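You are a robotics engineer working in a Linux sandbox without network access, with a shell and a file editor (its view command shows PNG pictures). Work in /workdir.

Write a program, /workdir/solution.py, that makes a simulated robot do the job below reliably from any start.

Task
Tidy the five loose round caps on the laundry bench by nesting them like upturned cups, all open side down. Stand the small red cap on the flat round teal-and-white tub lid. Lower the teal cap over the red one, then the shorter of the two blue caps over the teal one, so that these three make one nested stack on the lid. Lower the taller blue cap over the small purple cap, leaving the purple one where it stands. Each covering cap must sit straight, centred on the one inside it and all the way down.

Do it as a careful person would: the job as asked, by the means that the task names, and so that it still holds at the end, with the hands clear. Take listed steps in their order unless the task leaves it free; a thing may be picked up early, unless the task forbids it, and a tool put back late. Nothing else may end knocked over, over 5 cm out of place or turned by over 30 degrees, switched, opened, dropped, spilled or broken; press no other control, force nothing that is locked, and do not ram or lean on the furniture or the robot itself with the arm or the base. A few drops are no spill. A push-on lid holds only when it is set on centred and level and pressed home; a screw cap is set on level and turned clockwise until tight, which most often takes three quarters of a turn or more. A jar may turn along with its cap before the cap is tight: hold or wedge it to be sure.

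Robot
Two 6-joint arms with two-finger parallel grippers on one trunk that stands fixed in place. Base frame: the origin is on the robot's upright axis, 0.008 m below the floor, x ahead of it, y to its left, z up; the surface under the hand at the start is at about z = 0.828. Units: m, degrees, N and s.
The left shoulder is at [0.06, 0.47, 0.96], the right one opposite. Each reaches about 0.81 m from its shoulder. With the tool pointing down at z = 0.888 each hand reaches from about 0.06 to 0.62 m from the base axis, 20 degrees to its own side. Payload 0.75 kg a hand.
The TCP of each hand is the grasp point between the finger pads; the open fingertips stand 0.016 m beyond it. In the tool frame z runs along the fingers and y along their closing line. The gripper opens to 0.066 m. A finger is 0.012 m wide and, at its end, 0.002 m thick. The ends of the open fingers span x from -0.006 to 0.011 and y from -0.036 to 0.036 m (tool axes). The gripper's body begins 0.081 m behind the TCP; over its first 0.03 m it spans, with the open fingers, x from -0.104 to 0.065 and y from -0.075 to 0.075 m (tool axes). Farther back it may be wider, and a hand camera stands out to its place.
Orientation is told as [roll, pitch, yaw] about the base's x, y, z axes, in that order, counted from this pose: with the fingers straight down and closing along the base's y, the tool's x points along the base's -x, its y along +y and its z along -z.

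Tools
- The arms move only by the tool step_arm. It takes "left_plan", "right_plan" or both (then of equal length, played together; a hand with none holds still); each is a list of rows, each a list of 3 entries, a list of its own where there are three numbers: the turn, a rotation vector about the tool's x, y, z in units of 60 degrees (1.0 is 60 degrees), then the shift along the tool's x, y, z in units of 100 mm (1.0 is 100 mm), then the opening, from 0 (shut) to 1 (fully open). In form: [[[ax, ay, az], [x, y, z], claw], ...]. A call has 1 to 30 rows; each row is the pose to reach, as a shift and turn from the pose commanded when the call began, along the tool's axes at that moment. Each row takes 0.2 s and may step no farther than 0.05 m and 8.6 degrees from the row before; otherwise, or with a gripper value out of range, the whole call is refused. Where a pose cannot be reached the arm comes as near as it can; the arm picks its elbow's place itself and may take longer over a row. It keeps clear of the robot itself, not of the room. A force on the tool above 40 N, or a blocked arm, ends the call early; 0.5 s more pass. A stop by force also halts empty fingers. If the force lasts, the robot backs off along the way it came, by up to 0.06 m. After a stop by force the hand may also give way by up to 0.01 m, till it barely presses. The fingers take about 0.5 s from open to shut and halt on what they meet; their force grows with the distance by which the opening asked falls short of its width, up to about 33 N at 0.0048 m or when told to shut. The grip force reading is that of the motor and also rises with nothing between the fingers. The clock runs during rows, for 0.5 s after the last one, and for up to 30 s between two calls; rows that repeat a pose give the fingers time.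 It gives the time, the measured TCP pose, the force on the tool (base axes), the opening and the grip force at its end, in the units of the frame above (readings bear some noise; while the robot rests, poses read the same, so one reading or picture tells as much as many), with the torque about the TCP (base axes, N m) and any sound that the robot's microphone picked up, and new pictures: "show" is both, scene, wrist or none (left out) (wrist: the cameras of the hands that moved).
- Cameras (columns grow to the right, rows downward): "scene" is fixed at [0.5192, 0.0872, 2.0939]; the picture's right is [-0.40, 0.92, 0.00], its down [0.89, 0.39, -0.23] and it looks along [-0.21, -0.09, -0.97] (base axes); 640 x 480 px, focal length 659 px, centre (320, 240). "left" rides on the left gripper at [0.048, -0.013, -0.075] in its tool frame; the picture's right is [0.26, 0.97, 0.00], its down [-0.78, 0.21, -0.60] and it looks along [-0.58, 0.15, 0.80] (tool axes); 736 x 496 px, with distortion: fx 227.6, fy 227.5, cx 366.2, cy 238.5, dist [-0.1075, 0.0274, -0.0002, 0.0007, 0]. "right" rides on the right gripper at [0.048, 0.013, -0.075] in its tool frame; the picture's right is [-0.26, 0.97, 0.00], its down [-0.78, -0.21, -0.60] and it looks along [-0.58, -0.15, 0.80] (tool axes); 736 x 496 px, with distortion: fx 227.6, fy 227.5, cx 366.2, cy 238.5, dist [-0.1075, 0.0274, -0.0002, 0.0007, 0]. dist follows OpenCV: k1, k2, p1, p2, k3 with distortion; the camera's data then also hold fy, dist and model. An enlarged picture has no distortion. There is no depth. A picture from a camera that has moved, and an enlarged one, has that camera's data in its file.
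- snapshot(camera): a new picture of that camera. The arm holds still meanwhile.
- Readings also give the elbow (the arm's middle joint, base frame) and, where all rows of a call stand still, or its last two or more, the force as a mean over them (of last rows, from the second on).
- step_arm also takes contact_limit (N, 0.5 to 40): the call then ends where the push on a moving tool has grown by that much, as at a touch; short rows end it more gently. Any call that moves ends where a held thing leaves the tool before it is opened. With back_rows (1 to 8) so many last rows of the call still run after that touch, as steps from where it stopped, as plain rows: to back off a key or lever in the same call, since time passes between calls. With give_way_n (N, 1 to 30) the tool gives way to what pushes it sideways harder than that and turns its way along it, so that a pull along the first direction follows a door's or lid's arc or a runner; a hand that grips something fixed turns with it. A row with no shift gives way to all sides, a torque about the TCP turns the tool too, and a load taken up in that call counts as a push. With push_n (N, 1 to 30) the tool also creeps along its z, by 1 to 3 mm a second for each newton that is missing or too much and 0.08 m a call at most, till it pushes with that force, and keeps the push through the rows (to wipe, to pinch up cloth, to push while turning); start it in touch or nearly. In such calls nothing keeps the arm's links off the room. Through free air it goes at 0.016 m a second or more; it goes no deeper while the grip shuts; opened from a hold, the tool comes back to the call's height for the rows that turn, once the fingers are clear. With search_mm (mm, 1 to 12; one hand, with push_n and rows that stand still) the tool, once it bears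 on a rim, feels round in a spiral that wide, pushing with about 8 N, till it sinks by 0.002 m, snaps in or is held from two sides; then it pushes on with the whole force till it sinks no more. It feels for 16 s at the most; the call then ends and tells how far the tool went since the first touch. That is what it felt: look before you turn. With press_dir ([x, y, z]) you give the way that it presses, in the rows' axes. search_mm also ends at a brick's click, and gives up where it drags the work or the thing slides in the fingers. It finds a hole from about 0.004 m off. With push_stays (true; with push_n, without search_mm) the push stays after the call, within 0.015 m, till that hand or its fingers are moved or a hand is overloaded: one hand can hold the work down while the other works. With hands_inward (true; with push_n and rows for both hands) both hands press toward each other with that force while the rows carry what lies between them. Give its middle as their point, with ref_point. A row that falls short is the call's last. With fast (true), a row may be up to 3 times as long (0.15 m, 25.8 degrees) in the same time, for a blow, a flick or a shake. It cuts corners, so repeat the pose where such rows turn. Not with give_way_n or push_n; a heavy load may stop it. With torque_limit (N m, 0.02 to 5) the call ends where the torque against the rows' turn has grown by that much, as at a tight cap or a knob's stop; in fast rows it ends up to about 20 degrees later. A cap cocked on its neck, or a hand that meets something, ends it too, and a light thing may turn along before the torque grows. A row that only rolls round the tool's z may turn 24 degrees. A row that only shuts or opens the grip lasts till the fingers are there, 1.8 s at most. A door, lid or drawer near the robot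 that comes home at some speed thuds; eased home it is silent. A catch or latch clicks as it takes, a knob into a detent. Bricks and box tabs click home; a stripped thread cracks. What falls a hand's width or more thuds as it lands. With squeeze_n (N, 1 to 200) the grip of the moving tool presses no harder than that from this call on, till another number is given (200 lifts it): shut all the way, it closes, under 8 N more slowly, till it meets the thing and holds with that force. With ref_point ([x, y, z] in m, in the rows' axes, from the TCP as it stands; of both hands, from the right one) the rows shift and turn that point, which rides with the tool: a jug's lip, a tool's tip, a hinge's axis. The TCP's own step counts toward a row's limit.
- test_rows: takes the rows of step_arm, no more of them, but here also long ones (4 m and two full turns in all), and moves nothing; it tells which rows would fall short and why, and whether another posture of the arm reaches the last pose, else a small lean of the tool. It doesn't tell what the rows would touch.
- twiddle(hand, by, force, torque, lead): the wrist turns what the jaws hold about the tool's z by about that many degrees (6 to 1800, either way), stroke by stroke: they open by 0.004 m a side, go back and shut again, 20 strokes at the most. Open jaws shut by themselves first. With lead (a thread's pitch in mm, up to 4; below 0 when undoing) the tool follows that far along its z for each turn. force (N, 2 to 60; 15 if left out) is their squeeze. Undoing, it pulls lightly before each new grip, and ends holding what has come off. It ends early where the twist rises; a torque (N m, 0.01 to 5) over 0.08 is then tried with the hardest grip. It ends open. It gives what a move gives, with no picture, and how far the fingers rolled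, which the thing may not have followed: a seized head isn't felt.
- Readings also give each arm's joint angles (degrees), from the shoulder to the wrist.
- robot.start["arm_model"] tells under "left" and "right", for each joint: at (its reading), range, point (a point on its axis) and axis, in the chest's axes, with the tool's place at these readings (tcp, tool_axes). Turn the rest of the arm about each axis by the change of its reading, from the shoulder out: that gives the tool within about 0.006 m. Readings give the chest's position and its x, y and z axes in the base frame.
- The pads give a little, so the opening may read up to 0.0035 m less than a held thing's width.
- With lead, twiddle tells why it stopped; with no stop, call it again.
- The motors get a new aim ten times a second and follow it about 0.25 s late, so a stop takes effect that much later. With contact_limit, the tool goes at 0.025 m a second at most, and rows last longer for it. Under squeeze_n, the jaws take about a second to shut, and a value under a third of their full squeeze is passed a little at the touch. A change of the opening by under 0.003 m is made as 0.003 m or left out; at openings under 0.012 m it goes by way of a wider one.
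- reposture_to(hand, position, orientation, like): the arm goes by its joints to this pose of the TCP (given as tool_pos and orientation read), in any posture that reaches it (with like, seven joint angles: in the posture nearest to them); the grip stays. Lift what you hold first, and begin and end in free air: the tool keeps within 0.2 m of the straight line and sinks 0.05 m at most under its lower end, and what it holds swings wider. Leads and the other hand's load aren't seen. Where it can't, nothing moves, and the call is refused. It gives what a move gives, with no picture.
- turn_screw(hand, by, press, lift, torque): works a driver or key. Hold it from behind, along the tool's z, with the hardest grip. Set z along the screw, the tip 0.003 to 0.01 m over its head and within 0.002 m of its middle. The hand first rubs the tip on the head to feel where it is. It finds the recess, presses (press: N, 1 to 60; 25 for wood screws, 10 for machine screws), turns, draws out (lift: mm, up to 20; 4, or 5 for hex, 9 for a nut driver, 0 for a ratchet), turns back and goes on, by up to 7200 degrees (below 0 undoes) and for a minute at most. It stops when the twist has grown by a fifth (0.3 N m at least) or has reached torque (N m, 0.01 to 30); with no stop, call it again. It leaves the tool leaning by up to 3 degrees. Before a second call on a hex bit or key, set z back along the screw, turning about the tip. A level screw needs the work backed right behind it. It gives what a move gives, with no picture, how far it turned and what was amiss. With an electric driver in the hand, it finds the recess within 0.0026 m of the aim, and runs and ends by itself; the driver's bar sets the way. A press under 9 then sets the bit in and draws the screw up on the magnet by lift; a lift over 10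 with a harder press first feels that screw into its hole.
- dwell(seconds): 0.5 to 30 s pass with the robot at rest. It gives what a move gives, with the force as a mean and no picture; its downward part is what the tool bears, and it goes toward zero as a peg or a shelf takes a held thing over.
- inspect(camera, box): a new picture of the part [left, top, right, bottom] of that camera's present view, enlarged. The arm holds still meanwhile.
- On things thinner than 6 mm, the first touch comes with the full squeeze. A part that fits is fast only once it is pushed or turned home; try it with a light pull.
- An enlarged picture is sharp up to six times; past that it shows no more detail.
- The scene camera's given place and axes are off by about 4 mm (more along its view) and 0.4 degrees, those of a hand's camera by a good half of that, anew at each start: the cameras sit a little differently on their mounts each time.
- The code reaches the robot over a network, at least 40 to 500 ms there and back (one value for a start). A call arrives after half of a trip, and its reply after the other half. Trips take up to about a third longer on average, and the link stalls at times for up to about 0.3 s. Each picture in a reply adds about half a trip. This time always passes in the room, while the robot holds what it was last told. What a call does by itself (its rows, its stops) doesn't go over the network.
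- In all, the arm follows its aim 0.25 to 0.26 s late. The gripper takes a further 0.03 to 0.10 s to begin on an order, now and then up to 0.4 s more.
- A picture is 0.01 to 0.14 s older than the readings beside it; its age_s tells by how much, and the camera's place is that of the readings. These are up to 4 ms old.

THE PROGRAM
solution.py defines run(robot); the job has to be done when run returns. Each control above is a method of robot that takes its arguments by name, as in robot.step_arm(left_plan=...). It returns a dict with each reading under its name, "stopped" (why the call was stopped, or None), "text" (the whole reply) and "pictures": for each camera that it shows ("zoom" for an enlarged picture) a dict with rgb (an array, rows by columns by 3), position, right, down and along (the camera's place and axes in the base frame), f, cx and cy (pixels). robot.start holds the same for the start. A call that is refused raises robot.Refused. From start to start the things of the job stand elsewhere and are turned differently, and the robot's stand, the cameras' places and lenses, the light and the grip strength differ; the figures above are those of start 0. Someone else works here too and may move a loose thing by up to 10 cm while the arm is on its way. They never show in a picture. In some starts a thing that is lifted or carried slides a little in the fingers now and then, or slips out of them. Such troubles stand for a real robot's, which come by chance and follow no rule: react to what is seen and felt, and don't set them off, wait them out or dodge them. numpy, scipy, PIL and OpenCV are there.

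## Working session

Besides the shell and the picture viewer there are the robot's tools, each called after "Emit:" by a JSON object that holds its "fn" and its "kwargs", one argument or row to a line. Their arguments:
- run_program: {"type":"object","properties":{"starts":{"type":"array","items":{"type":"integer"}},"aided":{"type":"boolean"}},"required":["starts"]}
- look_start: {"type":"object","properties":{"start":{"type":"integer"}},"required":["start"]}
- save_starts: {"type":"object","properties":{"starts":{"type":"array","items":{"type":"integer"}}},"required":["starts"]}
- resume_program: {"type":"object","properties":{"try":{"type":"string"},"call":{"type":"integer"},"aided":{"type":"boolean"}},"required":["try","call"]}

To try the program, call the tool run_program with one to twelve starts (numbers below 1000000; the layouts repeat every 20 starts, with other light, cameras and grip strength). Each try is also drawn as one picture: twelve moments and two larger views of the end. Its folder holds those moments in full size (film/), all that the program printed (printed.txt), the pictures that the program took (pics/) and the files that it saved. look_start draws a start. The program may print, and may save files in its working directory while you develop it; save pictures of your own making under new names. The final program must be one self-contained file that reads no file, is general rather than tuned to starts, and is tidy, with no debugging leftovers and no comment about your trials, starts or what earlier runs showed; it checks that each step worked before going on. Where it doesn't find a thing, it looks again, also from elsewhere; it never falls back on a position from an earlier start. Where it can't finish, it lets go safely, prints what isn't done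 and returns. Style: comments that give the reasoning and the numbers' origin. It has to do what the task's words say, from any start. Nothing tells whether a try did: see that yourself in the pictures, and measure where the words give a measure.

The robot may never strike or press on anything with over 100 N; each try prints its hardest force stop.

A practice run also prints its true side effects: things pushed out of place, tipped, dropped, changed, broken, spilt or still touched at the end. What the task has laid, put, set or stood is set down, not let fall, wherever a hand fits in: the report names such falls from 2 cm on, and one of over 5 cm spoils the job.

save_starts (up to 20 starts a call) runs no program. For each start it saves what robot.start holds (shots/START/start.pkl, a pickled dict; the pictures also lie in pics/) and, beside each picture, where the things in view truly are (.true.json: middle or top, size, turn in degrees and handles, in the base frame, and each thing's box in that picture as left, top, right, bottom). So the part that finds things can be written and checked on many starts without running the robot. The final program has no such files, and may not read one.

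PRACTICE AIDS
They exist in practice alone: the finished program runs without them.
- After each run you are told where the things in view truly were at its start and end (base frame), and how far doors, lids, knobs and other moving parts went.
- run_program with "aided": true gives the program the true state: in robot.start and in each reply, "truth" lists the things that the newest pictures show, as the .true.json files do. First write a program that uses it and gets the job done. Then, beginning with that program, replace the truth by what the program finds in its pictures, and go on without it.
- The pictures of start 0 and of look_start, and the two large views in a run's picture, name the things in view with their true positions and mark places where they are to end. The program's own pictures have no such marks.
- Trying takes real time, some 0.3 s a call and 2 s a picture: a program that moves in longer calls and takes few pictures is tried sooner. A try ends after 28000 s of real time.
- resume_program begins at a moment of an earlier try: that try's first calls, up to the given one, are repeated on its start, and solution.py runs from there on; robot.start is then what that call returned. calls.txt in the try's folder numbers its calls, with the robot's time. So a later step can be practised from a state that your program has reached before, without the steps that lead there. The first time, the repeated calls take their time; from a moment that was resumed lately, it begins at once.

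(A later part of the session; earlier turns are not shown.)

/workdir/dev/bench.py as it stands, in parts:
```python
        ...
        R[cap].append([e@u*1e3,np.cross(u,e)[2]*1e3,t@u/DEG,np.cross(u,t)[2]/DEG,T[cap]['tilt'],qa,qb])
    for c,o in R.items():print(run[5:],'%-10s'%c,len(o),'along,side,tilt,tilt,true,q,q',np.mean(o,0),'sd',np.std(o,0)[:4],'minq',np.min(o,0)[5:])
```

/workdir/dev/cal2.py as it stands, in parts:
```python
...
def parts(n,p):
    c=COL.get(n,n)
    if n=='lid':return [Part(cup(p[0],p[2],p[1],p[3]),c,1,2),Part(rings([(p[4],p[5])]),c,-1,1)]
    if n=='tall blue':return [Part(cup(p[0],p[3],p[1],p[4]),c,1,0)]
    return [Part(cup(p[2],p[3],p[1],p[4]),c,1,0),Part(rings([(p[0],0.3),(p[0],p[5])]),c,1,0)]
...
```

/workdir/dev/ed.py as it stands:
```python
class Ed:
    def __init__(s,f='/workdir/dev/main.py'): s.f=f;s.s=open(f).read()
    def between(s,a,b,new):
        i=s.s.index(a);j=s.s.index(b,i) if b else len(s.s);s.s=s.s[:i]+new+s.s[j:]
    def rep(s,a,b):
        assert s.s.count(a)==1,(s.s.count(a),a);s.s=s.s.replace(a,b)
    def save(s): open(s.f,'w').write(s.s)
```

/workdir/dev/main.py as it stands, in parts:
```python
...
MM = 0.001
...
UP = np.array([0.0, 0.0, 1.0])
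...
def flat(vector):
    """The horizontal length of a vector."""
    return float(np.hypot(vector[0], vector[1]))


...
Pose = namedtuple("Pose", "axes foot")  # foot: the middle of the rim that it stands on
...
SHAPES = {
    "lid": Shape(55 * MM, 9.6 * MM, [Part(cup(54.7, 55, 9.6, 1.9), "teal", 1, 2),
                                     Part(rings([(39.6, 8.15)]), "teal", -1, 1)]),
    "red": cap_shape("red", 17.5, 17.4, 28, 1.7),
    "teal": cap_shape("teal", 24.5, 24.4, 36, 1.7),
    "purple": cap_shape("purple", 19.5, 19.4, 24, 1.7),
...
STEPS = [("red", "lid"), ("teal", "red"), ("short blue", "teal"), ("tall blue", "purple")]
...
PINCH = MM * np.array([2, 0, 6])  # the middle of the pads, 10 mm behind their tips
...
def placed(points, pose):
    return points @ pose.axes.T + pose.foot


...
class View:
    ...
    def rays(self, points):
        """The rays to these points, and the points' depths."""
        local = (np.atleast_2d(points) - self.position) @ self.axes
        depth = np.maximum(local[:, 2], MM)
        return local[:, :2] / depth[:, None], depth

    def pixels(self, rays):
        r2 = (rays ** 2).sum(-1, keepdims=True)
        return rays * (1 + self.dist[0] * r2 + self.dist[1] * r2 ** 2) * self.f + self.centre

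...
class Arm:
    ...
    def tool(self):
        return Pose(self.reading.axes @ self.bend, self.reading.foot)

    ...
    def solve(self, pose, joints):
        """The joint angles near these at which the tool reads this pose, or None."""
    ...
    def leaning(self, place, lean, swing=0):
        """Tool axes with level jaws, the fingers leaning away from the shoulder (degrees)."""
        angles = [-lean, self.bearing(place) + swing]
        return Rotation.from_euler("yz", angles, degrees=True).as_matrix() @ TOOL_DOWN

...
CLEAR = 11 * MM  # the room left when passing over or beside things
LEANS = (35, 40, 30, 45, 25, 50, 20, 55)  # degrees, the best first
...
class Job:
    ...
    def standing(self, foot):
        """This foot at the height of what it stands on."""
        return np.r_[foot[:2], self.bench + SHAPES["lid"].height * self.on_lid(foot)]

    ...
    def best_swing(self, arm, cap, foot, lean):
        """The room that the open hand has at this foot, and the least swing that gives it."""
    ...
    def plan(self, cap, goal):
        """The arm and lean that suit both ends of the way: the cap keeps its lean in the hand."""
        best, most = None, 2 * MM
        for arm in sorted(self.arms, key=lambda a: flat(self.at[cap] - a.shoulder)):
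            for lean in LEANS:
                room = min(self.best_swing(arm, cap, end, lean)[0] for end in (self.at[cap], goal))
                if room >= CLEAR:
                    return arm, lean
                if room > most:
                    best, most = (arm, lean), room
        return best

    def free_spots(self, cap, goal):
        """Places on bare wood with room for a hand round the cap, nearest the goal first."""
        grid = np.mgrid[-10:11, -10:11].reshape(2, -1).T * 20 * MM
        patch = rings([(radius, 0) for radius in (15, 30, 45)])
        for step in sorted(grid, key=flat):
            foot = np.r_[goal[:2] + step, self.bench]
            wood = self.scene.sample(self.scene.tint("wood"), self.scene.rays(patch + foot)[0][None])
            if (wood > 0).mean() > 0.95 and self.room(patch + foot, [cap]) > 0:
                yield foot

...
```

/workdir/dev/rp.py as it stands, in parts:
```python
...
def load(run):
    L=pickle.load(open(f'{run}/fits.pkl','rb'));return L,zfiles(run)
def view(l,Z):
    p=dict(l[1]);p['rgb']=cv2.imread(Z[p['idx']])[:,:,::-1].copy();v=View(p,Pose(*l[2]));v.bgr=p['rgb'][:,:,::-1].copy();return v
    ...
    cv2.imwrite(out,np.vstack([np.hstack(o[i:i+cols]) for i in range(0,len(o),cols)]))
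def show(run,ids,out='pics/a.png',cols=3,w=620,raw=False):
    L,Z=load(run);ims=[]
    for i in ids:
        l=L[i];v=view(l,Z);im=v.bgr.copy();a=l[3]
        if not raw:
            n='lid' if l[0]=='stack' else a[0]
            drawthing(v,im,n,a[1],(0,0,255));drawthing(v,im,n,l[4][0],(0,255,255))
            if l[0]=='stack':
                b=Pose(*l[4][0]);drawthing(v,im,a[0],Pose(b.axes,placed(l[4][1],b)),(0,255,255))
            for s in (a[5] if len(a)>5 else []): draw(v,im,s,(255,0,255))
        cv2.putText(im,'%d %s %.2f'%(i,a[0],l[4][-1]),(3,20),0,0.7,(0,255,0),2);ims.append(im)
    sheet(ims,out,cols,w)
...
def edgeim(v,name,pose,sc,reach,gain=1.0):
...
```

```bash
cd /workdir && python - <<'E'
import sys;sys.path.insert(0,'dev')
from ed import Ed
e=Ed()
e.rep('''        """Whether this pose keeps elbow and wrist well clear of being stretched straight."""
''','''        """Whether this pose keeps elbow and wrist well clear of being stretched straight.

        A nearly straight wrist has to spin its forearm for every small turn of the tool.
        """
''')
e.rep('''        return joints is not None and joints[2] > 28 and joints[4] > 14
''','''        return joints is not None and joints[2] > 28 and joints[4] > 16 + abs(joints[3]) / 5
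''')
e.save()
E
cat > dev/t_plan.py <<'E'
import sys,json;sys.path.insert(0,'dev')
from rp import *
class R: pass
def mk(s):
    r=R();r.start=pickle.load(open(f'shots/{s}/start.pkl','rb'));j=Job(r)
    T=[t for t in json.load(open(f'shots/{s}/pics/000_scene.true.json'))['things'] if t['name']=='lid']
    for n,t in zip(['red','lid','teal','short blue','tall blue','purple'],T): j.at[n]=np.r_[t['centre'][:2],t['foot_top_z'][0]]
    j.bench=j.at['lid'][2];return j
if __name__=='__main__':
  for s in range(20):
    j=mk(s);o=[]
    for c,b in STEPS:
        p=j.plan(c,j.at[b])
        o.append(p and (p[0].side[0],p[1],[(round(x[0]*1e3),x[1]) for x in (j.best_swing(p[0],c,e,p[1]) for e in (j.at[c],j.at[b]))]))
        j.at[c]=j.standing(j.at[b])
    print(s,*o)
E
python dev/t_plan.py; cat dev/main.py dev/tail.py > solution.py
```

```text
0 ('l', 35, [(11, 36), (11, 0)]) ('l', 35, [(11, 24), (11, 0)]) ('r', 35, [(11, 24), (11, 0)]) ('r', 35, [(11, 36), (11, 36)])
1 ('l', 35, [(11, 36), (11, 0)]) ('l', 35, [(11, 36), (11, 0)]) ('r', 35, [(11, 24), (11, 0)]) ('r', 35, [(11, 36), (11, 36)])
2 ('l', 35, [(11, 36), (11, 0)]) ('l', 35, [(11, 36), (11, 0)]) ('r', 35, [(11, 24), (11, 0)]) ('r', 35, [(11, 36), (11, 0)])
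3 ('l', 35, [(11, 50), (11, 36)]) ('l', 35, [(11, 36), (11, 24)]) ('r', 35, [(11, 24), (11, 0)]) ('r', 35, [(11, 36), (11, 36)])
4 ('l', 35, [(11, 50), (11, 36)]) ('l', 35, [(11, 36), (11, 24)]) ('r', 35, [(11, 24), (11, 0)]) ('r', 35, [(11, 36), (11, 36)])
5 ('l', 35, [(11, 36), (11, 0)]) ('l', 35, [(11, 36), (11, 0)]) ('r', 35, [(11, 24), (11, 0)]) ('r', 35, [(11, 36), (11, 24)])
6 ('l', 35, [(11, 36), (11, 0)]) ('l', 35, [(11, 36), (11, 0)]) ('r', 35, [(11, 36), (11, 0)]) ('r', 35, [(11, 36), (11, 0)])
7 ('l', 35, [(11, 36), (11, 0)]) ('l', 35, [(11, 36), (11, 0)]) ('r', 35, [(11, 24), (11, 0)]) ('r', 35, [(11, 36), (11, 0)])
8 ('l', 35, [(11, 36), (11, 0)]) ('l', 35, [(11, 36), (11, 0)]) ('r', 35, [(11, 24), (11, 0)]) ('r', 35, [(11, 36), (11, 24)])
9 ('l', 35, [(11, 36), (11, 0)]) ('l', 35, [(11, 36), (11, 0)]) ('r', 35, [(11, 36), (11, 0)]) ('r', 35, [(11, 36), (11, 0)])
10 ('l', 35, [(11, 36), (11, 0)]) ('l', 35, [(11, 36), (11, 0)]) ('r', 35, [(11, 36), (11, 0)]) ('r', 35, [(11, 36), (11, 24)])
11 ('l', 35, [(11, 36), (11, 0)]) ('l', 35, [(11, 36), (11, 0)]) ('r', 35, [(11, 24), (11, 0)]) ('r', 35, [(11, 36), (11, 36)])
12 ('l', 35, [(11, 36), (11, 0)]) ('l', 35, [(11, 36), (11, 0)]) ('r', 35, [(11, 24), (11, 0)]) ('r', 35, [(11, 36), (11, 24)])
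13 ('l', 35, [(11, 36), (11, 0)]) ('l', 35, [(11, 36), (11, 0)]) ('r', 35, [(11, 24), (11, 0)]) ('r', 35, [(11, 36), (11, 24)])
14 ('l', 35, [(11, 50), (11, 0)]) ('l', 35, [(11, 36), (11, 0)]) ('r', 35, [(11, 24), (11, 0)]) ('r', 35, [(11, 36), (11, 36)])
15 ('l', 35, [(11, 36), (11, 0)]) ('l', 35, [(11, 36), (11, 0)]) ('r', 35, [(11, 24), (11, 0)]) ('r', 35, [(11, 36), (11, 0)])
16 ('l', 35, [(11, 36), (11, 24)]) ('l', 35, [(11, 36), (11, 0)]) ('r', 35, [(11, 24), (11, 0)]) ('r', 35, [(11, 36), (11, 0)])
17 ('l', 35, [(11, 36), (11, 0)]) ('l', 35, [(11, 36), (11, 0)]) ('r', 35, [(11, 50), (11, 0)]) ('r', 35, [(11, 36), (11, 36)])
18 ('l', 35, [(11, 50), (11, 24)]) ('l', 35, [(11, 36), (11, 0)]) ('r', 35, [(11, 50), (11, 0)]) ('r', 35, [(11, 36), (11, 36)])
19 ('l', 35, [(11, 50), (11, 24)]) ('l', 35, [(11, 36), (11, 0)]) ('r', 35, [(11, 12), (11, 0)]) ('r', 35, [(11, 36), (11, 0)])
```

```bash
cd /workdir && python - <<'E'
import sys;sys.path.insert(0,'dev')
from t_plan import *
j=mk(0);a=j.arms[0]
for d in (.30,.34,.38,.42,.46,.5,.54,.58,.62,.66,.70,.74):
    o=[]
    for lean in (0,10,15,20,25,30,35,40,50):
        f=np.r_[a.shoulder[:2]+d*np.array([.7071,-.7071]),.82];ax=a.leaning(f,lean);r=[]
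        for z in (.025,.085):
            q=a.solve(Pose(ax,f+UP*z-ax@PINCH),np.array([45,20,90,0,40,0.]));r.append(q)
        o.append('%2d:%4.0f/%3.0f'%(lean,min(r[0][2],r[1][2]),r[1][4]) if r[0] is not None and r[1] is not None else '%2d:   -    '%lean)
    print(d,*o)
D=np.array([[flat(j.at[n]-j.arms[k].shoulder) for n,k in (('red',0),('teal',0),('lid',0),('lid',1),('short blue',1),('tall blue',1),('purple',1),('tall blue',0),('purple',0),('red',1),('short blue',0))] for j in map(mk,range(20))]);print(D.min(0),D.max(0))
E
```

```text
0.3  0: 124/ 60 10: 131/ 48 15: 135/ 42 20: 138/ 36 25: 142/ 30 30: 146/ 23 35: 149/ 16 40: 153/  9 50: 160/ -8
0.34  0: 115/ 61 10: 123/ 49 15: 127/ 43 20: 131/ 36 25: 135/ 30 30: 138/ 23 35: 142/ 15 40: 146/  8 50: 153/ -9
0.38  0: 106/ 64 10: 114/ 51 15: 119/ 44 20: 123/ 38 25: 127/ 31 30: 131/ 23 35: 135/ 16 40: 138/  8 50: 145/ -9
0.42  0:  96/ 67 10: 105/ 53 15: 110/ 47 20: 114/ 40 25: 118/ 32 30: 122/ 25 35: 126/ 17 40: 130/  9 50: 137/ -7
0.46  0:  85/ 71 10:  95/ 57 15: 100/ 50 20: 105/ 42 25: 109/ 35 30: 114/ 27 35: 118/ 19 40: 122/ 11 50: 129/ -5
0.5  0:  71/ 76 10:  84/ 61 15:  89/ 53 20:  94/ 46 25:  99/ 38 30: 104/ 30 35: 108/ 22 40: 113/ 14 50: 120/ -2
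0.54  0:  55/ 84 10:  70/ 67 15:  77/ 58 20:  83/ 50 25:  88/ 42 30:  94/ 34 35:  98/ 26 40: 103/ 18 50: 111/  1
0.58  0:  25/ 97 10:  53/ 74 15:  62/ 65 20:  69/ 56 25:  76/ 47 30:  82/ 39 35:  87/ 31 40:  92/ 22 50: 101/  5
0.62  0:   -     10:  18/ 91 15:  40/ 75 20:  52/ 64 25:  60/ 54 30:  68/ 45 35:  74/ 36 40:  80/ 27 50:  89/ 10
0.66  0:   -     10:   -     15:   -     20:   -     25:  38/ 65 30:  49/ 53 35:  58/ 43 40:  65/ 34 50:  77/ 16
0.7  0:   -     10:   -     15:   -     20:   -     25:   -     30:   -     35:  33/ 55 40:  46/ 43 50:  61/ 23
0.74  0:   -     10:   -     15:   -     20:   -     25:   -     30:   -     35:   -     40:   -     50:  38/ 34
[0.37 0.4  0.52 0.61 0.5  0.38 0.46 0.66 0.55 0.66 0.67] [0.46 0.5  0.61 0.69 0.59 0.47 0.55 0.77 0.65 0.75 0.77]
```

```bash
cd /workdir && python - <<'E'
import sys;sys.path.insert(0,'dev')
from ed import Ed
e=Ed()
e.rep("joints[4] > 16 + abs(joints[3]) / 5","joints[4] > 20")
e.between("        best, most = None, 2 * MM\n","    def free_spots",'''        best, merit = None, (2 * MM, 0)
        for arm in sorted(self.arms, key=lambda a: flat(self.at[cap] - a.shoulder)):
            for lean in LEANS:
                rooms, swings = zip(*(self.best_swing(arm, cap, end, lean)
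                                      for end in (self.at[cap], goal)))
                if None not in swings and (min(rooms), -np.abs(swings).sum()) > merit:
                    best, merit = (arm, lean), (min(rooms), -np.abs(swings).sum())
                if merit == (CLEAR, 0):
                    return best
        return best

''')
e.save()
E
python dev/t_plan.py | sed 's/(11, 0)/./g'| head -8; cat dev/main.py dev/tail.py > solution.py
```

```text
0 ('l', 25, [., .]) ('l', 30, [., .]) ('r', 30, [., .]) ('r', 25, [., .])
1 ('l', 20, [., .]) ('l', 25, [., .]) ('r', 30, [., .]) ('r', 25, [., .])
2 ('l', 20, [., .]) ('l', 25, [., .]) ('r', 35, [(11, 24), .]) ('r', 25, [., .])
3 ('l', 20, [., .]) ('l', 20, [., .]) ('r', 30, [., .]) ('r', 20, [., .])
4 ('l', 20, [., .]) ('l', 20, [., .]) ('r', 30, [., .]) ('r', 25, [., .])
5 ('l', 20, [., .]) ('l', 25, [., .]) ('r', 30, [., .]) ('r', 25, [., .])
6 ('l', 25, [., .]) ('l', 25, [., .]) ('r', 30, [., .]) ('r', 25, [., .])
7 ('l', 20, [., .]) ('l', 25, [., .]) ('r', 30, [., .]) ('r', 25, [., .])
```

Emit:
{"fn": "run_program", "kwargs": {
  "starts": [3,4,5,7,8,9],
  "aided": true
}}

```text
start 3: the program ran to its end; ended at 603 s after 346 calls; force stops 0; side effects: none; picture: runs/009_start3/film.png
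truly, at the start (base frame, m): lid middle [0.308, 0.188, 0.825], turned -93.0 degrees; lid middle [0.402, 0.073, 0.816], turned -93.0 degrees; lid middle [0.41, 0.243, 0.829], turned -93.0 degrees; lid middle [0.425, -0.098, 0.831], turned -93.0 degrees; lid middle [0.312, -0.153, 0.837], turned -93.0 degrees; lid middle [0.298, -0.032, 0.823], turned -93.0 degrees; rack light button middle [0.528, -0.328, 0.827], slid to -0.0 (shut 0.0, open 0.002)
truly, at the end (base frame, m): lid middle [0.402, 0.074, 0.835], turned -93.0 degrees; lid middle [0.403, 0.073, 0.816], turned -93.0 degrees; lid middle [0.402, 0.075, 0.839], turned -108.0 degrees; lid middle [0.402, 0.075, 0.841], turned -79.0 degrees; lid middle [0.298, -0.034, 0.837], turned -83.0 degrees; lid middle [0.298, -0.032, 0.823], turned -93.0 degrees; sponge middle [0.501, -0.517, 0.828]; fan swing button middle [0.55, -0.41, 0.827], slid to -0.0 (shut 0.0, open 0.002); rack light button middle [0.528, -0.328, 0.827], slid to -0.0 (shut 0.0, open 0.002); fan remote middle [0.565, -0.42, 0.819], turned -98.0 degrees; fan speed button middle [0.575, -0.413, 0.827], slid to -0.0 (shut 0.0, open 0.002); rack down button middle [0.553, -0.327, 0.827], slid to -0.0 (shut 0.0, open 0.002); plastic hanger middle [0.644, 0.478, 0.814], turned -93.0 degrees; fan remote power button middle [0.6, -0.416, 0.827], slid to -0.0 (shut 0.0, open 0.002); drying rack remote middle [0.569, -0.335, 0.819], turned -89.0 degrees; rack stop button middle [0.578, -0.327, 0.827], slid to -0.0 (shut 0.0, open 0.002)
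truly, parts that move: rack light button slides from 0 (shut) to 2 (open) mm: -0 at the start, -0 to -0 on the way, -0 at the end; fan swing button slides from 0 (shut) to 2 (open) mm: -0 at the start, -0 to -0 on the way, -0 at the end; rack down button slides from 0 (shut) to 2 (open) mm: -0 at the start, -0 to -0 on the way, -0 at the end; rack stop button slides from 0 (shut) to 2 (open) mm: -0 at the start, -0 to -0 on the way, -0 at the end; rack up button slides from 0 (shut) to 2 (open) mm: -0 at the start, -0 to -0 on the way, -0 at the end; fan speed button slides from 0 (shut) to 2 (open) mm: -0 at the start, -0 to -0 on the way, -0 at the end; fan remote power button slides from 0 (shut) to 2 (open) mm: -0 at the start, -0 to -0 on the way, -0 at the end
Looking again: the purple one is not where it was
Looking again: the purple one is not where it was
["off [('red', 1.4), ('teal', 0.6), ('short blue', 1.0), ('tall blue', 1.6)]"] plans 6 zooms 109 cpu 21

start 4: the program ran to its end; ended at 1125 s after 738 calls; force stops 0; side effects: none; picture: runs/009_start4/film.png
truly, at the start (base frame, m): lid middle [0.292, 0.179, 0.829], turned -89.0 degrees; lid middle [0.393, 0.07, 0.82], turned -89.0 degrees; lid middle [0.392, 0.24, 0.833], turned -89.0 degrees; lid middle [0.425, -0.1, 0.835], turned -89.0 degrees; lid middle [0.315, -0.161, 0.841], turned -89.0 degrees; lid middle [0.294, -0.041, 0.827], turned -89.0 degrees
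truly, at the end (base frame, m): lid middle [0.394, 0.07, 0.839], turned -101.0 degrees; lid middle [0.394, 0.07, 0.82], turned -89.0 degrees; lid middle [0.393, 0.07, 0.843], turned -105.0 degrees; lid middle [0.393, 0.07, 0.845], turned -76.0 degrees; lid middle [0.291, -0.047, 0.841], turned -77.0 degrees; lid middle [0.294, -0.042, 0.827], turned -89.0 degrees; sponge middle [0.523, -0.514, 0.832]; fan swing button middle [0.567, -0.404, 0.831], slid to -0.0 (shut 0.0, open 0.002); plastic hanger middle [0.612, 0.487, 0.818], turned -89.0 degrees; fan remote middle [0.582, -0.414, 0.823], turned -94.0 degrees; fan speed button middle [0.592, -0.406, 0.831], slid to -0.0 (shut 0.0, open 0.002); fan remote power button middle [0.617, -0.408, 0.831], slid to -0.0 (shut 0.0, open 0.002); drying rack remote middle [0.582, -0.329, 0.823], turned -85.0 degrees; clothes peg middle [0.638, -0.526, 0.82], turned -14.0 degrees; peg jaw middle [0.644, -0.52, 0.82], turned to -0.0 degrees (shut 0.0, open 16.0)
truly, parts that move: fan swing button slides from 0 (shut) to 2 (open) mm: -0 at the start, -0 to -0 on the way, -0 at the end; fan speed button slides from 0 (shut) to 2 (open) mm: -0 at the start, -0 to -0 on the way, -0 at the end; fan remote power button slides from 0 (shut) to 2 (open) mm: -0 at the start, -0 to -0 on the way, -0 at the end; peg jaw turns from 0 (shut) to 16 (open) degrees: -0 at the start, -0 to -0 on the way, -0 at the end; rack stop button slides from 0 (shut) to 2 (open) mm: -0 at the start, -0 to -0 on the way, -0 at the end; rack up button slides from 0 (shut) to 2 (open) mm: -0 at the start, -0 to -0 on the way, -0 at the end
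Looking again: the purple one is not where it was
Looking again: the purple one is not where it was
Looking again: the purple one is not where it was
Looking again: the purple one is not where it was
Looking again: the purple one is not where it was
Looking again: the purple one is not where it was
Looking again: the purple one is not where it was
Not done: the tall blue cap is not seated on the purple one.
["off [('red', 0.8), ('teal', 1.1), ('short blue', 0.0), ('tall blue', 6.5)]"] plans 15 zooms 249 cpu 45

start 5: the program ran to its end; ended at 924 s after 552 calls; force stops 0; side effects: none; picture: runs/009_start5/film.png
truly, at the start (base frame, m): lid middle [0.324, 0.177, 0.838], turned -85.0 degrees; lid middle [0.432, 0.076, 0.829], turned -85.0 degrees; lid middle [0.418, 0.245, 0.842], turned -85.0 degrees; lid middle [0.476, -0.091, 0.844], turned -85.0 degrees; lid middle [0.372, -0.16, 0.85], turned -85.0 degrees; lid middle [0.342, -0.042, 0.836], turned -85.0 degrees
truly, at the end (base frame, m): lid middle [0.432, 0.076, 0.847], turned -84.0 degrees; lid middle [0.432, 0.076, 0.829], turned -85.0 degrees; lid middle [0.432, 0.074, 0.851], turned -99.0 degrees; lid middle [0.432, 0.073, 0.853], turned -71.0 degrees; lid middle [0.343, -0.043, 0.85], turned -71.0 degrees; lid middle [0.342, -0.042, 0.836], turned -85.0 degrees; plastic hanger middle [0.62, 0.508, 0.827], turned -85.0 degrees; sponge middle [0.605, -0.497, 0.84]; fan remote middle [0.657, -0.392, 0.831], turned -90.0 degrees; drying rack remote middle [0.65, -0.308, 0.831], turned -81.0 degrees
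truly, parts that move: fan swing button slides from 0 (shut) to 2 (open) mm: -0 at the start, -0 to -0 on the way, -0 at the end; fan speed button slides from 0 (shut) to 2 (open) mm: -0 at the start, -0 to -0 on the way, -0 at the end; fan remote power button slides from 0 (shut) to 2 (open) mm: -0 at the start, -0 to -0 on the way, -0 at the end; rack stop button slides from 0 (shut) to 2 (open) mm: -0 at the start, -0 to -0 on the way, -0 at the end; rack up button slides from 0 (shut) to 2 (open) mm: -0 at the start, -0 to -0 on the way, -0 at the end
["off [('red', 0.4), ('teal', 1.6), ('short blue', 1.2), ('tall blue', 0.8)]"] plans 10 zooms 183 cpu 33

start 7: the program ran to its end; ended at 1001 s after 698 calls; force stops 0; side effects: none; picture: runs/009_start7/film.png
truly, at the start (base frame, m): lid middle [0.334, 0.182, 0.837], turned -87.0 degrees; lid middle [0.44, 0.077, 0.828], turned -87.0 degrees; lid middle [0.431, 0.247, 0.841], turned -87.0 degrees; lid middle [0.478, -0.091, 0.843], turned -87.0 degrees; lid middle [0.372, -0.156, 0.849], turned -87.0 degrees; lid middle [0.346, -0.037, 0.835], turned -87.0 degrees; plastic hanger middle [0.641, 0.503, 0.826], turned -87.0 degrees
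truly, at the end (base frame, m): lid middle [0.44, 0.078, 0.846], turned -82.0 degrees; lid middle [0.44, 0.077, 0.828], turned -87.0 degrees; lid middle [0.441, 0.077, 0.85], turned -101.0 degrees; lid middle [0.441, 0.077, 0.852], turned -74.0 degrees; lid middle [0.342, -0.04, 0.849], turned -64.0 degrees; lid middle [0.344, -0.037, 0.835], turned -87.0 degrees; sponge middle [0.595, -0.5, 0.839]; plastic hanger middle [0.641, 0.503, 0.826], turned -87.0 degrees; fan swing button middle [0.634, -0.389, 0.838], slid to -0.0 (shut 0.0, open 0.002); rack light button middle [0.603, -0.31, 0.838], slid to -0.0 (shut 0.0, open 0.002); fan remote middle [0.649, -0.397, 0.83], turned -92.0 degrees; fan speed button middle [0.659, -0.39, 0.838], slid to -0.0 (shut 0.0, open 0.002); rack down button middle [0.628, -0.306, 0.838], slid to -0.0 (shut 0.0, open 0.002); drying rack remote middle [0.645, -0.313, 0.83], turned -83.0 degrees
truly, parts that move: rack light button slides from 0 (shut) to 2 (open) mm: -0 at the start, -0 to -0 on the way, -0 at the end; rack down button slides from 0 (shut) to 2 (open) mm: -0 at the start, -0 to -0 on the way, -0 at the end; fan swing button slides from 0 (shut) to 2 (open) mm: -0 at the start, -0 to -0 on the way, -0 at the end; fan speed button slides from 0 (shut) to 2 (open) mm: -0 at the start, -0 to -0 on the way, -0 at the end; fan remote power button slides from 0 (shut) to 2 (open) mm: -0 at the start, -0 to -0 on the way, -0 at the end; rack up button slides from 0 (shut) to 2 (open) mm: -0 at the start, -0 to -0 on the way, -0 at the end; rack stop button slides from 0 (shut) to 2 (open) mm: -0 at the start, -0 to -0 on the way, -0 at the end
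Looking again: the purple one is not where it was
Looking again: the purple one is not where it was
Not done: the tall blue cap is not seated on the purple one.
["off [('red', 0.5), ('teal', 1.0), ('short blue', 0.6), ('tall blue', 5.0)]"] plans 15 zooms 258 cpu 45

start 8: the program ran to its end; ended at 1105 s after 718 calls; force stops 0; side effects: none; picture: runs/009_start8/film.png
truly, at the start (base frame, m): lid middle [0.383, 0.169, 0.825], turned -95.0 degrees; lid middle [0.473, 0.051, 0.816], turned -95.0 degrees; lid middle [0.489, 0.22, 0.829], turned -95.0 degrees; lid middle [0.487, -0.122, 0.831], turned -95.0 degrees; lid middle [0.372, -0.171, 0.837], turned -95.0 degrees; lid middle [0.363, -0.05, 0.823], turned -95.0 degrees; drying rack remote middle [0.62, -0.365, 0.819], turned -91.0 degrees
truly, at the end (base frame, m): lid middle [0.468, 0.044, 0.835], turned -98.0 degrees; lid middle [0.469, 0.044, 0.816], turned -96.0 degrees; lid middle [0.468, 0.044, 0.839], turned -111.0 degrees; lid middle [0.469, 0.044, 0.841], turned -88.0 degrees; lid middle [0.362, -0.051, 0.837], turned -96.0 degrees; lid middle [0.363, -0.05, 0.823], turned -95.0 degrees; sponge middle [0.543, -0.544, 0.828]; fan swing button middle [0.598, -0.439, 0.827], slid to -0.0 (shut 0.0, open 0.002); rack light button middle [0.579, -0.356, 0.827], slid to -0.0 (shut 0.0, open 0.002); fan remote middle [0.612, -0.449, 0.819], turned -100.0 degrees; fan speed button middle [0.623, -0.443, 0.827], slid to -0.0 (shut 0.0, open 0.002); rack down button middle [0.604, -0.356, 0.827], slid to -0.0 (shut 0.0, open 0.002); drying rack remote middle [0.62, -0.365, 0.819], turned -91.0 degrees; rack stop button middle [0.629, -0.357, 0.827], slid to -0.0 (shut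 0.0, open 0.002); rack up button middle [0.654, -0.358, 0.827], slid to -0.0 (shut 0.0, open 0.002); clothes peg middle [0.656, -0.567, 0.816], turned -20.0 degrees
truly, parts that move: fan swing button slides from 0 (shut) to 2 (open) mm: -0 at the start, -0 to -0 on the way, -0 at the end; rack light button slides from 0 (shut) to 2 (open) mm: -0 at the start, -0 to -0 on the way, -0 at the end; fan speed button slides from 0 (shut) to 2 (open) mm: -0 at the start, -0 to -0 on the way, -0 at the end; rack down button slides from 0 (shut) to 2 (open) mm: -0 at the start, -0 to -0 on the way, -0 at the end; fan remote power button slides from 0 (shut) to 2 (open) mm: -0 at the start, -0 to -0 on the way, -0 at the end; rack stop button slides from 0 (shut) to 2 (open) mm: -0 at the start, -0 to -0 on the way, -0 at the end; rack up button slides from 0 (shut) to 2 (open) mm: -0 at the start, -0 to -0 on the way, -0 at the end; peg jaw turns from 0 (shut) to 16 (open) degrees: -0 at the start, -0 to -0 on the way, -0 at the end
Looking again: the short blue cap is not seen between the fingers
Looking again: the short blue cap is not seen between the fingers
Looking again: the short blue cap is not seen between the fingers
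Looking again: the purple one is not where it was
["off [('red', 0.8), ('teal', 0.2), ('short blue', 0.5), ('tall blue', 1.4)]"] plans 15 zooms 244 cpu 51

start 9: the program ran to its end; ended at 313 s after 190 calls; force stops 0; side effects: none; picture: runs/009_start9/film.png
truly, at the start (base frame, m): lid middle [0.369, 0.145, 0.839], turned -84.0 degrees; lid middle [0.48, 0.046, 0.83], turned -84.0 degrees; lid middle [0.462, 0.215, 0.843], turned -84.0 degrees; lid middle [0.528, -0.119, 0.845], turned -84.0 degrees; lid middle [0.425, -0.191, 0.851], turned -84.0 degrees; lid middle [0.392, -0.074, 0.837], turned -84.0 degrees; plastic hanger middle [0.657, 0.483, 0.828], turned -84.0 degrees
truly, at the end (base frame, m): lid middle [0.48, 0.046, 0.849], turned -82.0 degrees; lid middle [0.48, 0.046, 0.83], turned -84.0 degrees; lid middle [0.48, 0.045, 0.853], turned -96.0 degrees; lid middle [0.481, 0.045, 0.855], turned -70.0 degrees; lid middle [0.391, -0.074, 0.851], turned -72.0 degrees; lid middle [0.392, -0.074, 0.837], turned -84.0 degrees; plastic hanger middle [0.657, 0.483, 0.828], turned -84.0 degrees; sponge middle [0.667, -0.522, 0.841]; rack light button middle [0.665, -0.331, 0.841], slid to -0.0 (shut 0.0, open 0.002); rack down button middle [0.689, -0.327, 0.841], slid to -0.0 (shut 0.0, open 0.002)
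truly, parts that move: rack light button slides from 0 (shut) to 2 (open) mm: -0 at the start, -0 to -0 on the way, -0 at the end; fan swing button slides from 0 (shut) to 2 (open) mm: -0 at the start, -0 to -0 on the way, -0 at the end; rack down button slides from 0 (shut) to 2 (open) mm: -0 at the start, -0 to -0 on the way, -0 at the end; rack up button slides from 0 (shut) to 2 (open) mm: -0 at the start, -0 to -0 on the way, -0 at the end; rack stop button slides from 0 (shut) to 2 (open) mm: -0 at the start, -0 to -0 on the way, -0 at the end
["off [('red', 0.3), ('teal', 1.2), ('short blue', 0.9), ('tall blue', 1.6)]"] plans 4 zooms 73 cpu 12
```

```bash
cd /workdir; python dev/bench.py 009 | sed 's/along,side,tilt,tilt,true,q,q//'; for s in 4 7; do awk '/PLAN tall/{f=1} f' runs/009_start$s/dbg.txt | grep -v -e "tilt \[ *-\?0\. *-\?0\.\] q" | grep -v "thing tall" | cut -c1-200 | head -22; done
```

```text
009_start3 red        4  [-0.29 -0.04 -0.59  0.06  1.5   0.77  0.84] sd [0.44 0.06 0.67 0.4 ] minq [0.74 0.81]
009_start3 teal       13  [ 0.06  0.22 -0.07 -0.05  0.92  0.8   0.85] sd [0.25 0.37 0.8  0.32] minq [0.79 0.81]
009_start3 short blue 9  [ 0.04 -0.04  0.03 -0.01  0.67  0.8   0.89] sd [0.41 0.46 0.48 0.14] minq [0.72 0.81]
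009_start3 tall blue  6  [ 2.84 -0.19 -0.44  0.03  0.67  0.7   0.96] sd [0.6  0.41 0.53 0.29] minq [0.69 0.93]
009_start4 red        3  [-0.51  0.21  0.1  -0.18  0.33  0.81  0.84] sd [0.16 0.33 0.14 0.22] minq [0.8  0.79]
009_start4 teal       7  [-0.53  0.13 -0.08  0.12  1.14  0.78  0.86] sd [0.39 0.2  0.84 0.52] minq [0.74 0.83]
009_start4 short blue 9  [ 0.16  0.39  0.04 -0.07  0.33  0.85  0.89] sd [0.33 0.18 0.38 0.21] minq [0.78 0.85]
009_start4 tall blue  39  [ 2.29  0.21 -0.35 -0.02  1.31  0.7   0.95] sd [0.92 0.44 1.91 0.75] minq [0.62 0.64]
009_start5 red        3  [-0.88  0.13 -0.75  0.54  1.33  0.79  0.89] sd [0.3  0.13 0.75 0.74] minq [0.76 0.87]
009_start5 teal       6  [-0.34 -0.3  -0.04  0.24  0.83  0.8   0.87] sd [0.23 0.31 0.34 0.53] minq [0.78 0.84]
009_start5 short blue 10  [-0.09 -0.53 -0.02  0.02  0.5   0.79  0.87] sd [0.41 0.72 0.36 0.22] minq [0.74 0.84]
009_start5 tall blue  27  [ 1.66  0.04 -0.83  0.1   1.7   0.76  0.96] sd [0.4  0.31 1.04 0.28] minq [0.65 0.83]
009_start7 red        3  [-0.02  0.02 -0.42  0.32  2.    0.78  0.98] sd [0.45 0.08 1.63 0.27] minq [0.78 0.96]
009_start7 teal       8  [-0.39  0.32 -0.09  0.06  1.    0.84  0.84] sd [0.43 0.29 1.15 0.41] minq [0.81 0.82]
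009_start7 short blue 6  [-0.02 -0.1  -0.04 -0.18  0.5   0.85  0.89] sd [0.2  0.29 0.48 0.12] minq [0.82 0.86]
009_start7 tall blue  32  [ 1.65  0.29 -0.91  0.26  1.69  0.73  0.9 ] sd [1.11 0.49 1.77 0.73] minq [0.63 0.74]
009_start8 red        5  [-0.37  0.68 -0.3   0.04  1.6   0.78  0.86] sd [0.39 0.1  0.52 0.18] minq [0.76 0.84]
009_start8 teal       19  [-0.49 -0.32  0.06 -0.21  0.53  0.87  0.85] sd [0.45 0.58 0.48 0.22] minq [0.81 0.79]
009_start8 short blue 29  [ 0.44  0.09 -0.48  0.18  0.55  0.77  0.85] sd [2.29 0.58 1.51 0.65] minq [0.44 0.67]
009_start8 tall blue  9  [ 1.21 -0.56 -0.58  0.03  1.33  0.71  0.95] sd [0.6  0.4  1.71 0.48] minq [0.63 0.75]
009_start9 red        3  [ 0.55  0.11 -0.31  0.58  1.33  0.78  0.83] sd [0.31 0.04 0.32 0.9 ] minq [0.75 0.81]
009_start9 teal       6  [-0.23  0.2   0.    0.14  0.83  0.83  0.85] sd [0.23 0.35 1.26 0.38] minq [0.81 0.83]
009_start9 short blue 9  [-0.49  0.57 -0.01  0.01  0.44  0.87  0.94] sd [0.33 0.23 0.4  0.34] minq [0.78 0.9 ]
009_start9 tall blue  2  [ 0.26 -0.08 -1.37  0.84  0.5   0.77  0.95] sd [0.19 0.17 0.44 0.22] minq [0.71 0.9 ]
PLAN tall blue ('right', 20)
  watch c189 t286 tall blue shift [ 6.6 13.2 15.6] bend [-3.   1.8  2.1] pinch [ -3.8   0.4 100.4] [ 315. -161.  841.] 0
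  watch c192 t290 tall blue shift [ 6.  13.1 15.5] bend [-2.9  2.   2. ] pinch [ 0.8 -0.  74.5] [ 315. -161.  841.] 0
  watch c195 t294 tall blue shift [ 5.6 13.2 15.6] bend [-2.8  2.   2. ] pinch [ 0.3 -0.1 64.5] [ 315. -161.  841.] 0
  watch c198 t298 tall blue shift [ 5.5 13.8 15.2] bend [-2.7  2.1  2. ] pinch [ 0.6 -0.9 47.3] [ 315. -161.  841.] 0
  watch c200 t300 tall blue shift [ 5.2 14.1 15. ] bend [-2.7  2.1  2. ] pinch [ 0.2 -0.7 36. ] [ 315. -161.  841.] 0
  GRIP c201 (0.0,) 0.0546 [ 53.6   9.5 123.1  -7.7  25.7   6.4]
     fit 143 thing purple z64 d [ 4.3 -1.2  1.4] tilt [0.2 0. ] q 1.00 
     fit 144 thing purple z64 d [-1.4 -1.5  1.4] tilt [0.2 0. ] q 1.00 
  watch c207 t314 purple shift [ 4.  12.6 16.4] bend [-2.5  1.9  1.9] err [ 2.6  2.1 31.8] hold [11.4 -0.1 40.6] [-18.6  -0.6] op 54.6 [295. -42. 875.] 1 [294. -41. 827.] 0
  watch c213 t322 purple shift [ 3.8 12.7 16.4] bend [-2.5  2.   1.9] err [ 0.9 -1.  27.5] hold [11.4 -0.2 40.4] [-18.6  -0.5] op 54.6 [293. -44. 871.] 1 [294. -41. 827.] 0
  watch c217 t327 purple shift [ 3.9 12.7 16.3] bend [-2.5  2.   1.9] err [-0.4 -0.1 28.9] hold [11.3 -0.2 40.4] [-18.5  -0.5] op 54.6 [292. -43. 872.] 1 [294. -41. 827.] 0
  TROUBLE in watch the purple one is not where it was
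  GRIP c224 (1.0,) 0.0655 [ 53.7   9.7 122.4  -7.   27.8   5.6]
SURVEY c234 li[383.3, 66.6, 802.1] pu[283.6, -44.5, 802.1] sh[382.6, 66.5, 811.7] ta[300.9, -166.6, 802.1] off [('red', 0.8), ('teal', 1.1), ('short blue', 0.0), ('tall blue', 123.4)]
PLAN tall blue ('right', 20)
  watch c237 t361 tall blue shift [ 6.8 13.1 15.5] bend [-3.   1.9  2.1] pinch [ -3.8  -0.6 100.6] [ 312. -163.  841.] 0
  watch c239 t365 tall blue shift [ 6.  13.5 15.6] bend [-2.9  2.   2.1] pinch [ 1.6 -0.8 74.9] [ 312. -163.  841.] 0
  watch c241 t367 tall blue shift [ 5.7 13.6 15.7] bend [-2.8  2.   2. ] pinch [-0.3  0.1 64.9] [ 312. -163.  841.] 0
  watch c243 t370 tall blue shift [ 5.6 13.7 15.3] bend [-2.7  2.1  2. ] pinch [ 0.3 -0.1 48. ] [ 312. -163.  841.] 0
  watch c245 t372 tall blue shift [ 5.2 14.4 15.2] bend [-2.6  2.1  1.9] pinch [ 0.3 -0.  35.7] [ 312. -163.  841.] 0
  GRIP c246 (0.0,) 0.0546 [ 54.    9.1 123.8  -8.   25.2   6.7]
PLAN tall blue ('right', 30)
  watch c167 t241 tall blue shift [ 0.6 -9.2 -5. ] bend [-1.4 -2.7  0.8] pinch [  1.3   0.3 102.5] [ 372. -156.  849.] 0
  watch c170 t246 tall blue shift [ 0.4 -9.9 -5. ] bend [-1.4 -2.1  0.8] pinch [ 0.7 -0.1 75.5] [ 372. -156.  849.] 0
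  watch c173 t250 tall blue shift [ 0.2 -9.6 -5.2] bend [-1.4 -2.   0.8] pinch [ 0.   0.4 66.7] [ 372. -156.  849.] 0
  watch c175 t252 tall blue shift [ 0.4 -9.4 -5. ] bend [-1.5 -1.9  0.8] pinch [ 0.4  0.1 47.6] [ 372. -156.  849.] 0
  watch c177 t254 tall blue shift [ 0.5 -9.5 -4.3] bend [-1.5 -1.8  0.8] pinch [ 0.3  0.1 35. ] [ 372. -156.  849.] 0
  GRIP c178 (0.0,) 0.0547 [ 45.5  13.  119.9  -5.9  19.    5.6]
     fit 135 thing purple z62 d [7.  9.5 1. ] tilt [0.  0.1] q 0.74 
     fit 136 thing purple z62 d [-0.1 -2.3  1. ] tilt [0.  0.1] q 0.74 
  watch c183 t265 purple shift [  0.4 -11.6  -3.3] bend [-1.6 -1.9  0.9] err [ 1.5  3.5 33.2] hold [18.7 -0.5 37.1] [-26.4   1.5] op 54.7 [345. -35. 883.] 0 [346. -37. 835.] 0
  watch c185 t267 purple shift [  0.2 -11.3  -3.3] bend [-1.6 -1.9  0.9] err [ 0.5 -0.2 29. ] hold [18.7 -0.4 37.1] [-26.4   1.4] op 54.7 [345. -38. 879.] 3 [346. -37. 835.] 0
  watch c187 t269 purple shift [ -0.2 -11.2  -3.3] bend [-1.6 -1.9  0.9] err [ 0.5  0.  17.2] hold [18.7 -0.4 37.1] [-26.4   1.4] op 54.7 [345. -38. 867.] 3 [346. -37. 835.] 0
  watch c189 t271 purple shift [ -0.2 -11.2  -3.3] bend [-1.6 -1.9  0.9] err [-0.2 -0.5  5.5] hold [18.8 -0.4 37. ] [-26.6   1.4] op 54.7 [345. -38. 856.] 3 [346. -37. 835.] 0
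  watch c195 t279 purple shift [ -0.2 -11.2  -3.3] bend [-1.6 -1.9  0.9] err [1.  0.1 3.5] hold [18.8 -0.3 37.1] [-26.6   1.3] op 54.7 [346. -38. 854.] 3 [346. -37. 835.] 0
  watch c198 t282 purple shift [ -0.2 -11.2  -3.3] bend [-1.6 -1.9  0.9] err [0.7 1.1 3.2] hold [17.9 -0.4 37.8] [-27.8  -0.2] op 54.7 [345. -38. 854.] 3 [346. -37. 835.] 0
  watch c204 t289 purple shift [ -0.2 -11.2  -3.3] bend [-1.6 -1.9  0.9] err [0.4 0.1 3.3] hold [17.8 -0.4 37.9] [-27.6  -0.1] op 54.7 [343. -39. 854.] 1 [346. -37. 835.] 0
  watch c206 t291 purple shift [ -0.2 -11.2  -3.3] bend [-1.6 -1.9  0.9] err [ 0.1 -0.1 -1. ] hold [17.8 -0.4 37.8] [-27.7  -0.2] op 54.7 [343. -39. 849.] 1 [346. -37. 835.] 0
  GRIP c207 (1.0,) 0.0656 [ 56.9  23.8 101.3  -4.4  27.9   3.6]
SURVEY c216 li[442.3, 81.8, 822.7] sh[443.7, 81.6, 832.3] ta[344.3, -35.1, 822.7] off [('red', 0.5), ('teal', 1.0), ('short blue', 0.6), ('tall blue', 4.0)]
PLAN tall blue ('right', 30)
  watch c219 t314 tall blue shift [  1.5 -10.5  -4.4] bend [-1.5 -2.4  0.8] pinch [ -2.    0.4 102.2] [343. -39. 849.] 0
  watch c221 t318 tall blue shift [  1.4 -10.6  -4.2] bend [-1.3 -2.1  0.7] pinch [-0.1 -0.1 74.4] [343. -39. 849.] 0
```

```bash
cd /workdir && python - <<'E'
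import sys;sys.path.insert(0,'dev')
from rp import *
ims=[]
for run,i in (('009_start4',144),('009_start7',136)):
    L,Z=load('runs/'+run)
    for k in (i,i-2):
        l=L[k];v=view(l,Z);p=Pose(*l[4][0]);im=edgeim(v,l[3][0],p,l[3][5] if len(l[3])>5 else [],1.2*MM)
        X=v.pixels(v.rays(placed(SHAPES[l[3][0]].parts[0].points,p))[0]);c=((X.min(0)+X.max(0))/2).astype(int);r=int(np.ptp(X,axis=0).max()/2+12)
        sl=np.s_[max(c[1]-r,0):c[1]+r,c[0]-r:c[0]+r]
        ims.append(np.vstack([cv2.resize(x[sl],(480,480),interpolation=cv2.INTER_CUBIC) for x in (im,np.uint8((v.bgr/255.)**.65*255))]))
cv2.imwrite('pics/a.png',np.hstack(ims))
E
for s in 3 4 5 7 8 9; do grep -B12 -A30 -m1 "PLAN tall" runs/009_start$s/dbg.txt | grep "watch" | cut -c1-75 | sed -n '1p;5,7p'; done
```

```text
  watch c199 t332 teal shift [-13.9  23.    2.7] bend [-1.9  2.5  1.1] err 
  watch c220 t371 tall blue shift [-11.3  22.3   2.4] bend [-1.3  3.9  0.8]
  watch c222 t374 tall blue shift [-11.4  22.8   2.5] bend [-1.3  3.8  0.8]
  watch c228 t386 purple shift [-13.3  19.9   4.4] bend [-1.3  3.6  0.8] er
  watch c174 t260 teal shift [ 2.2 13.5 15.3] bend [-3.   1.8  2.1] err [-0
  watch c198 t298 tall blue shift [ 5.5 13.8 15.2] bend [-2.7  2.1  2. ] pi
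  watch c200 t300 tall blue shift [ 5.2 14.1 15. ] bend [-2.7  2.1  2. ] pi
  watch c207 t314 purple shift [ 4.  12.6 16.4] bend [-2.5  1.9  1.9] err [
  watch c164 t273 teal shift [-5.7 11.2  3.7] bend [-4.3 -1.1  2.4] err [ 0
  watch c186 t312 tall blue shift [-3.4 12.2  5.4] bend [-3.9 -0.9  2.2] pi
  watch c188 t315 tall blue shift [-3.8 12.6  5.1] bend [-3.8 -1.   2.1] pi
  watch c194 t327 purple shift [-4.3  9.3  6.5] bend [-3.9 -1.   2.2] err [
  watch c152 t216 teal shift [  1.2 -10.   -4.4] bend [-1.  -2.7  0.6] err 
  watch c175 t252 tall blue shift [ 0.4 -9.4 -5. ] bend [-1.5 -1.9  0.8] pi
  watch c177 t254 tall blue shift [ 0.5 -9.5 -4.3] bend [-1.5 -1.8  0.8] pi
  watch c183 t265 purple shift [  0.4 -11.6  -3.3] bend [-1.6 -1.9  0.9] er
  TROUBLE in watch_held the short blue cap is not seen between the fingers
  watch c266 t416 tall blue shift [ 0.3 12.9  5.4] bend [-3.9  0.1  1.4] pi
  watch c268 t418 tall blue shift [ 0.3 13.3  5.4] bend [-3.9  0.1  1.4] pi
  watch c270 t420 tall blue shift [ 0.6 13.3  5.8] bend [-3.8  0.1  1.3] pi
  watch c141 t229 teal shift [-5.1  2.   1.8] bend [ 1.8 -0.7 -1. ] err [0.
  watch c163 t268 tall blue shift [-5.5  3.4  0.9] bend [ 1.3 -0.6 -0.7] pi
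  watch c165 t270 tall blue shift [-5.3  3.6  1.1] bend [ 1.2 -0.6 -0.7] pi
  watch c171 t282 purple shift [-5.6  2.3  2.9] bend [ 1.6 -0.6 -0.9] err [
```

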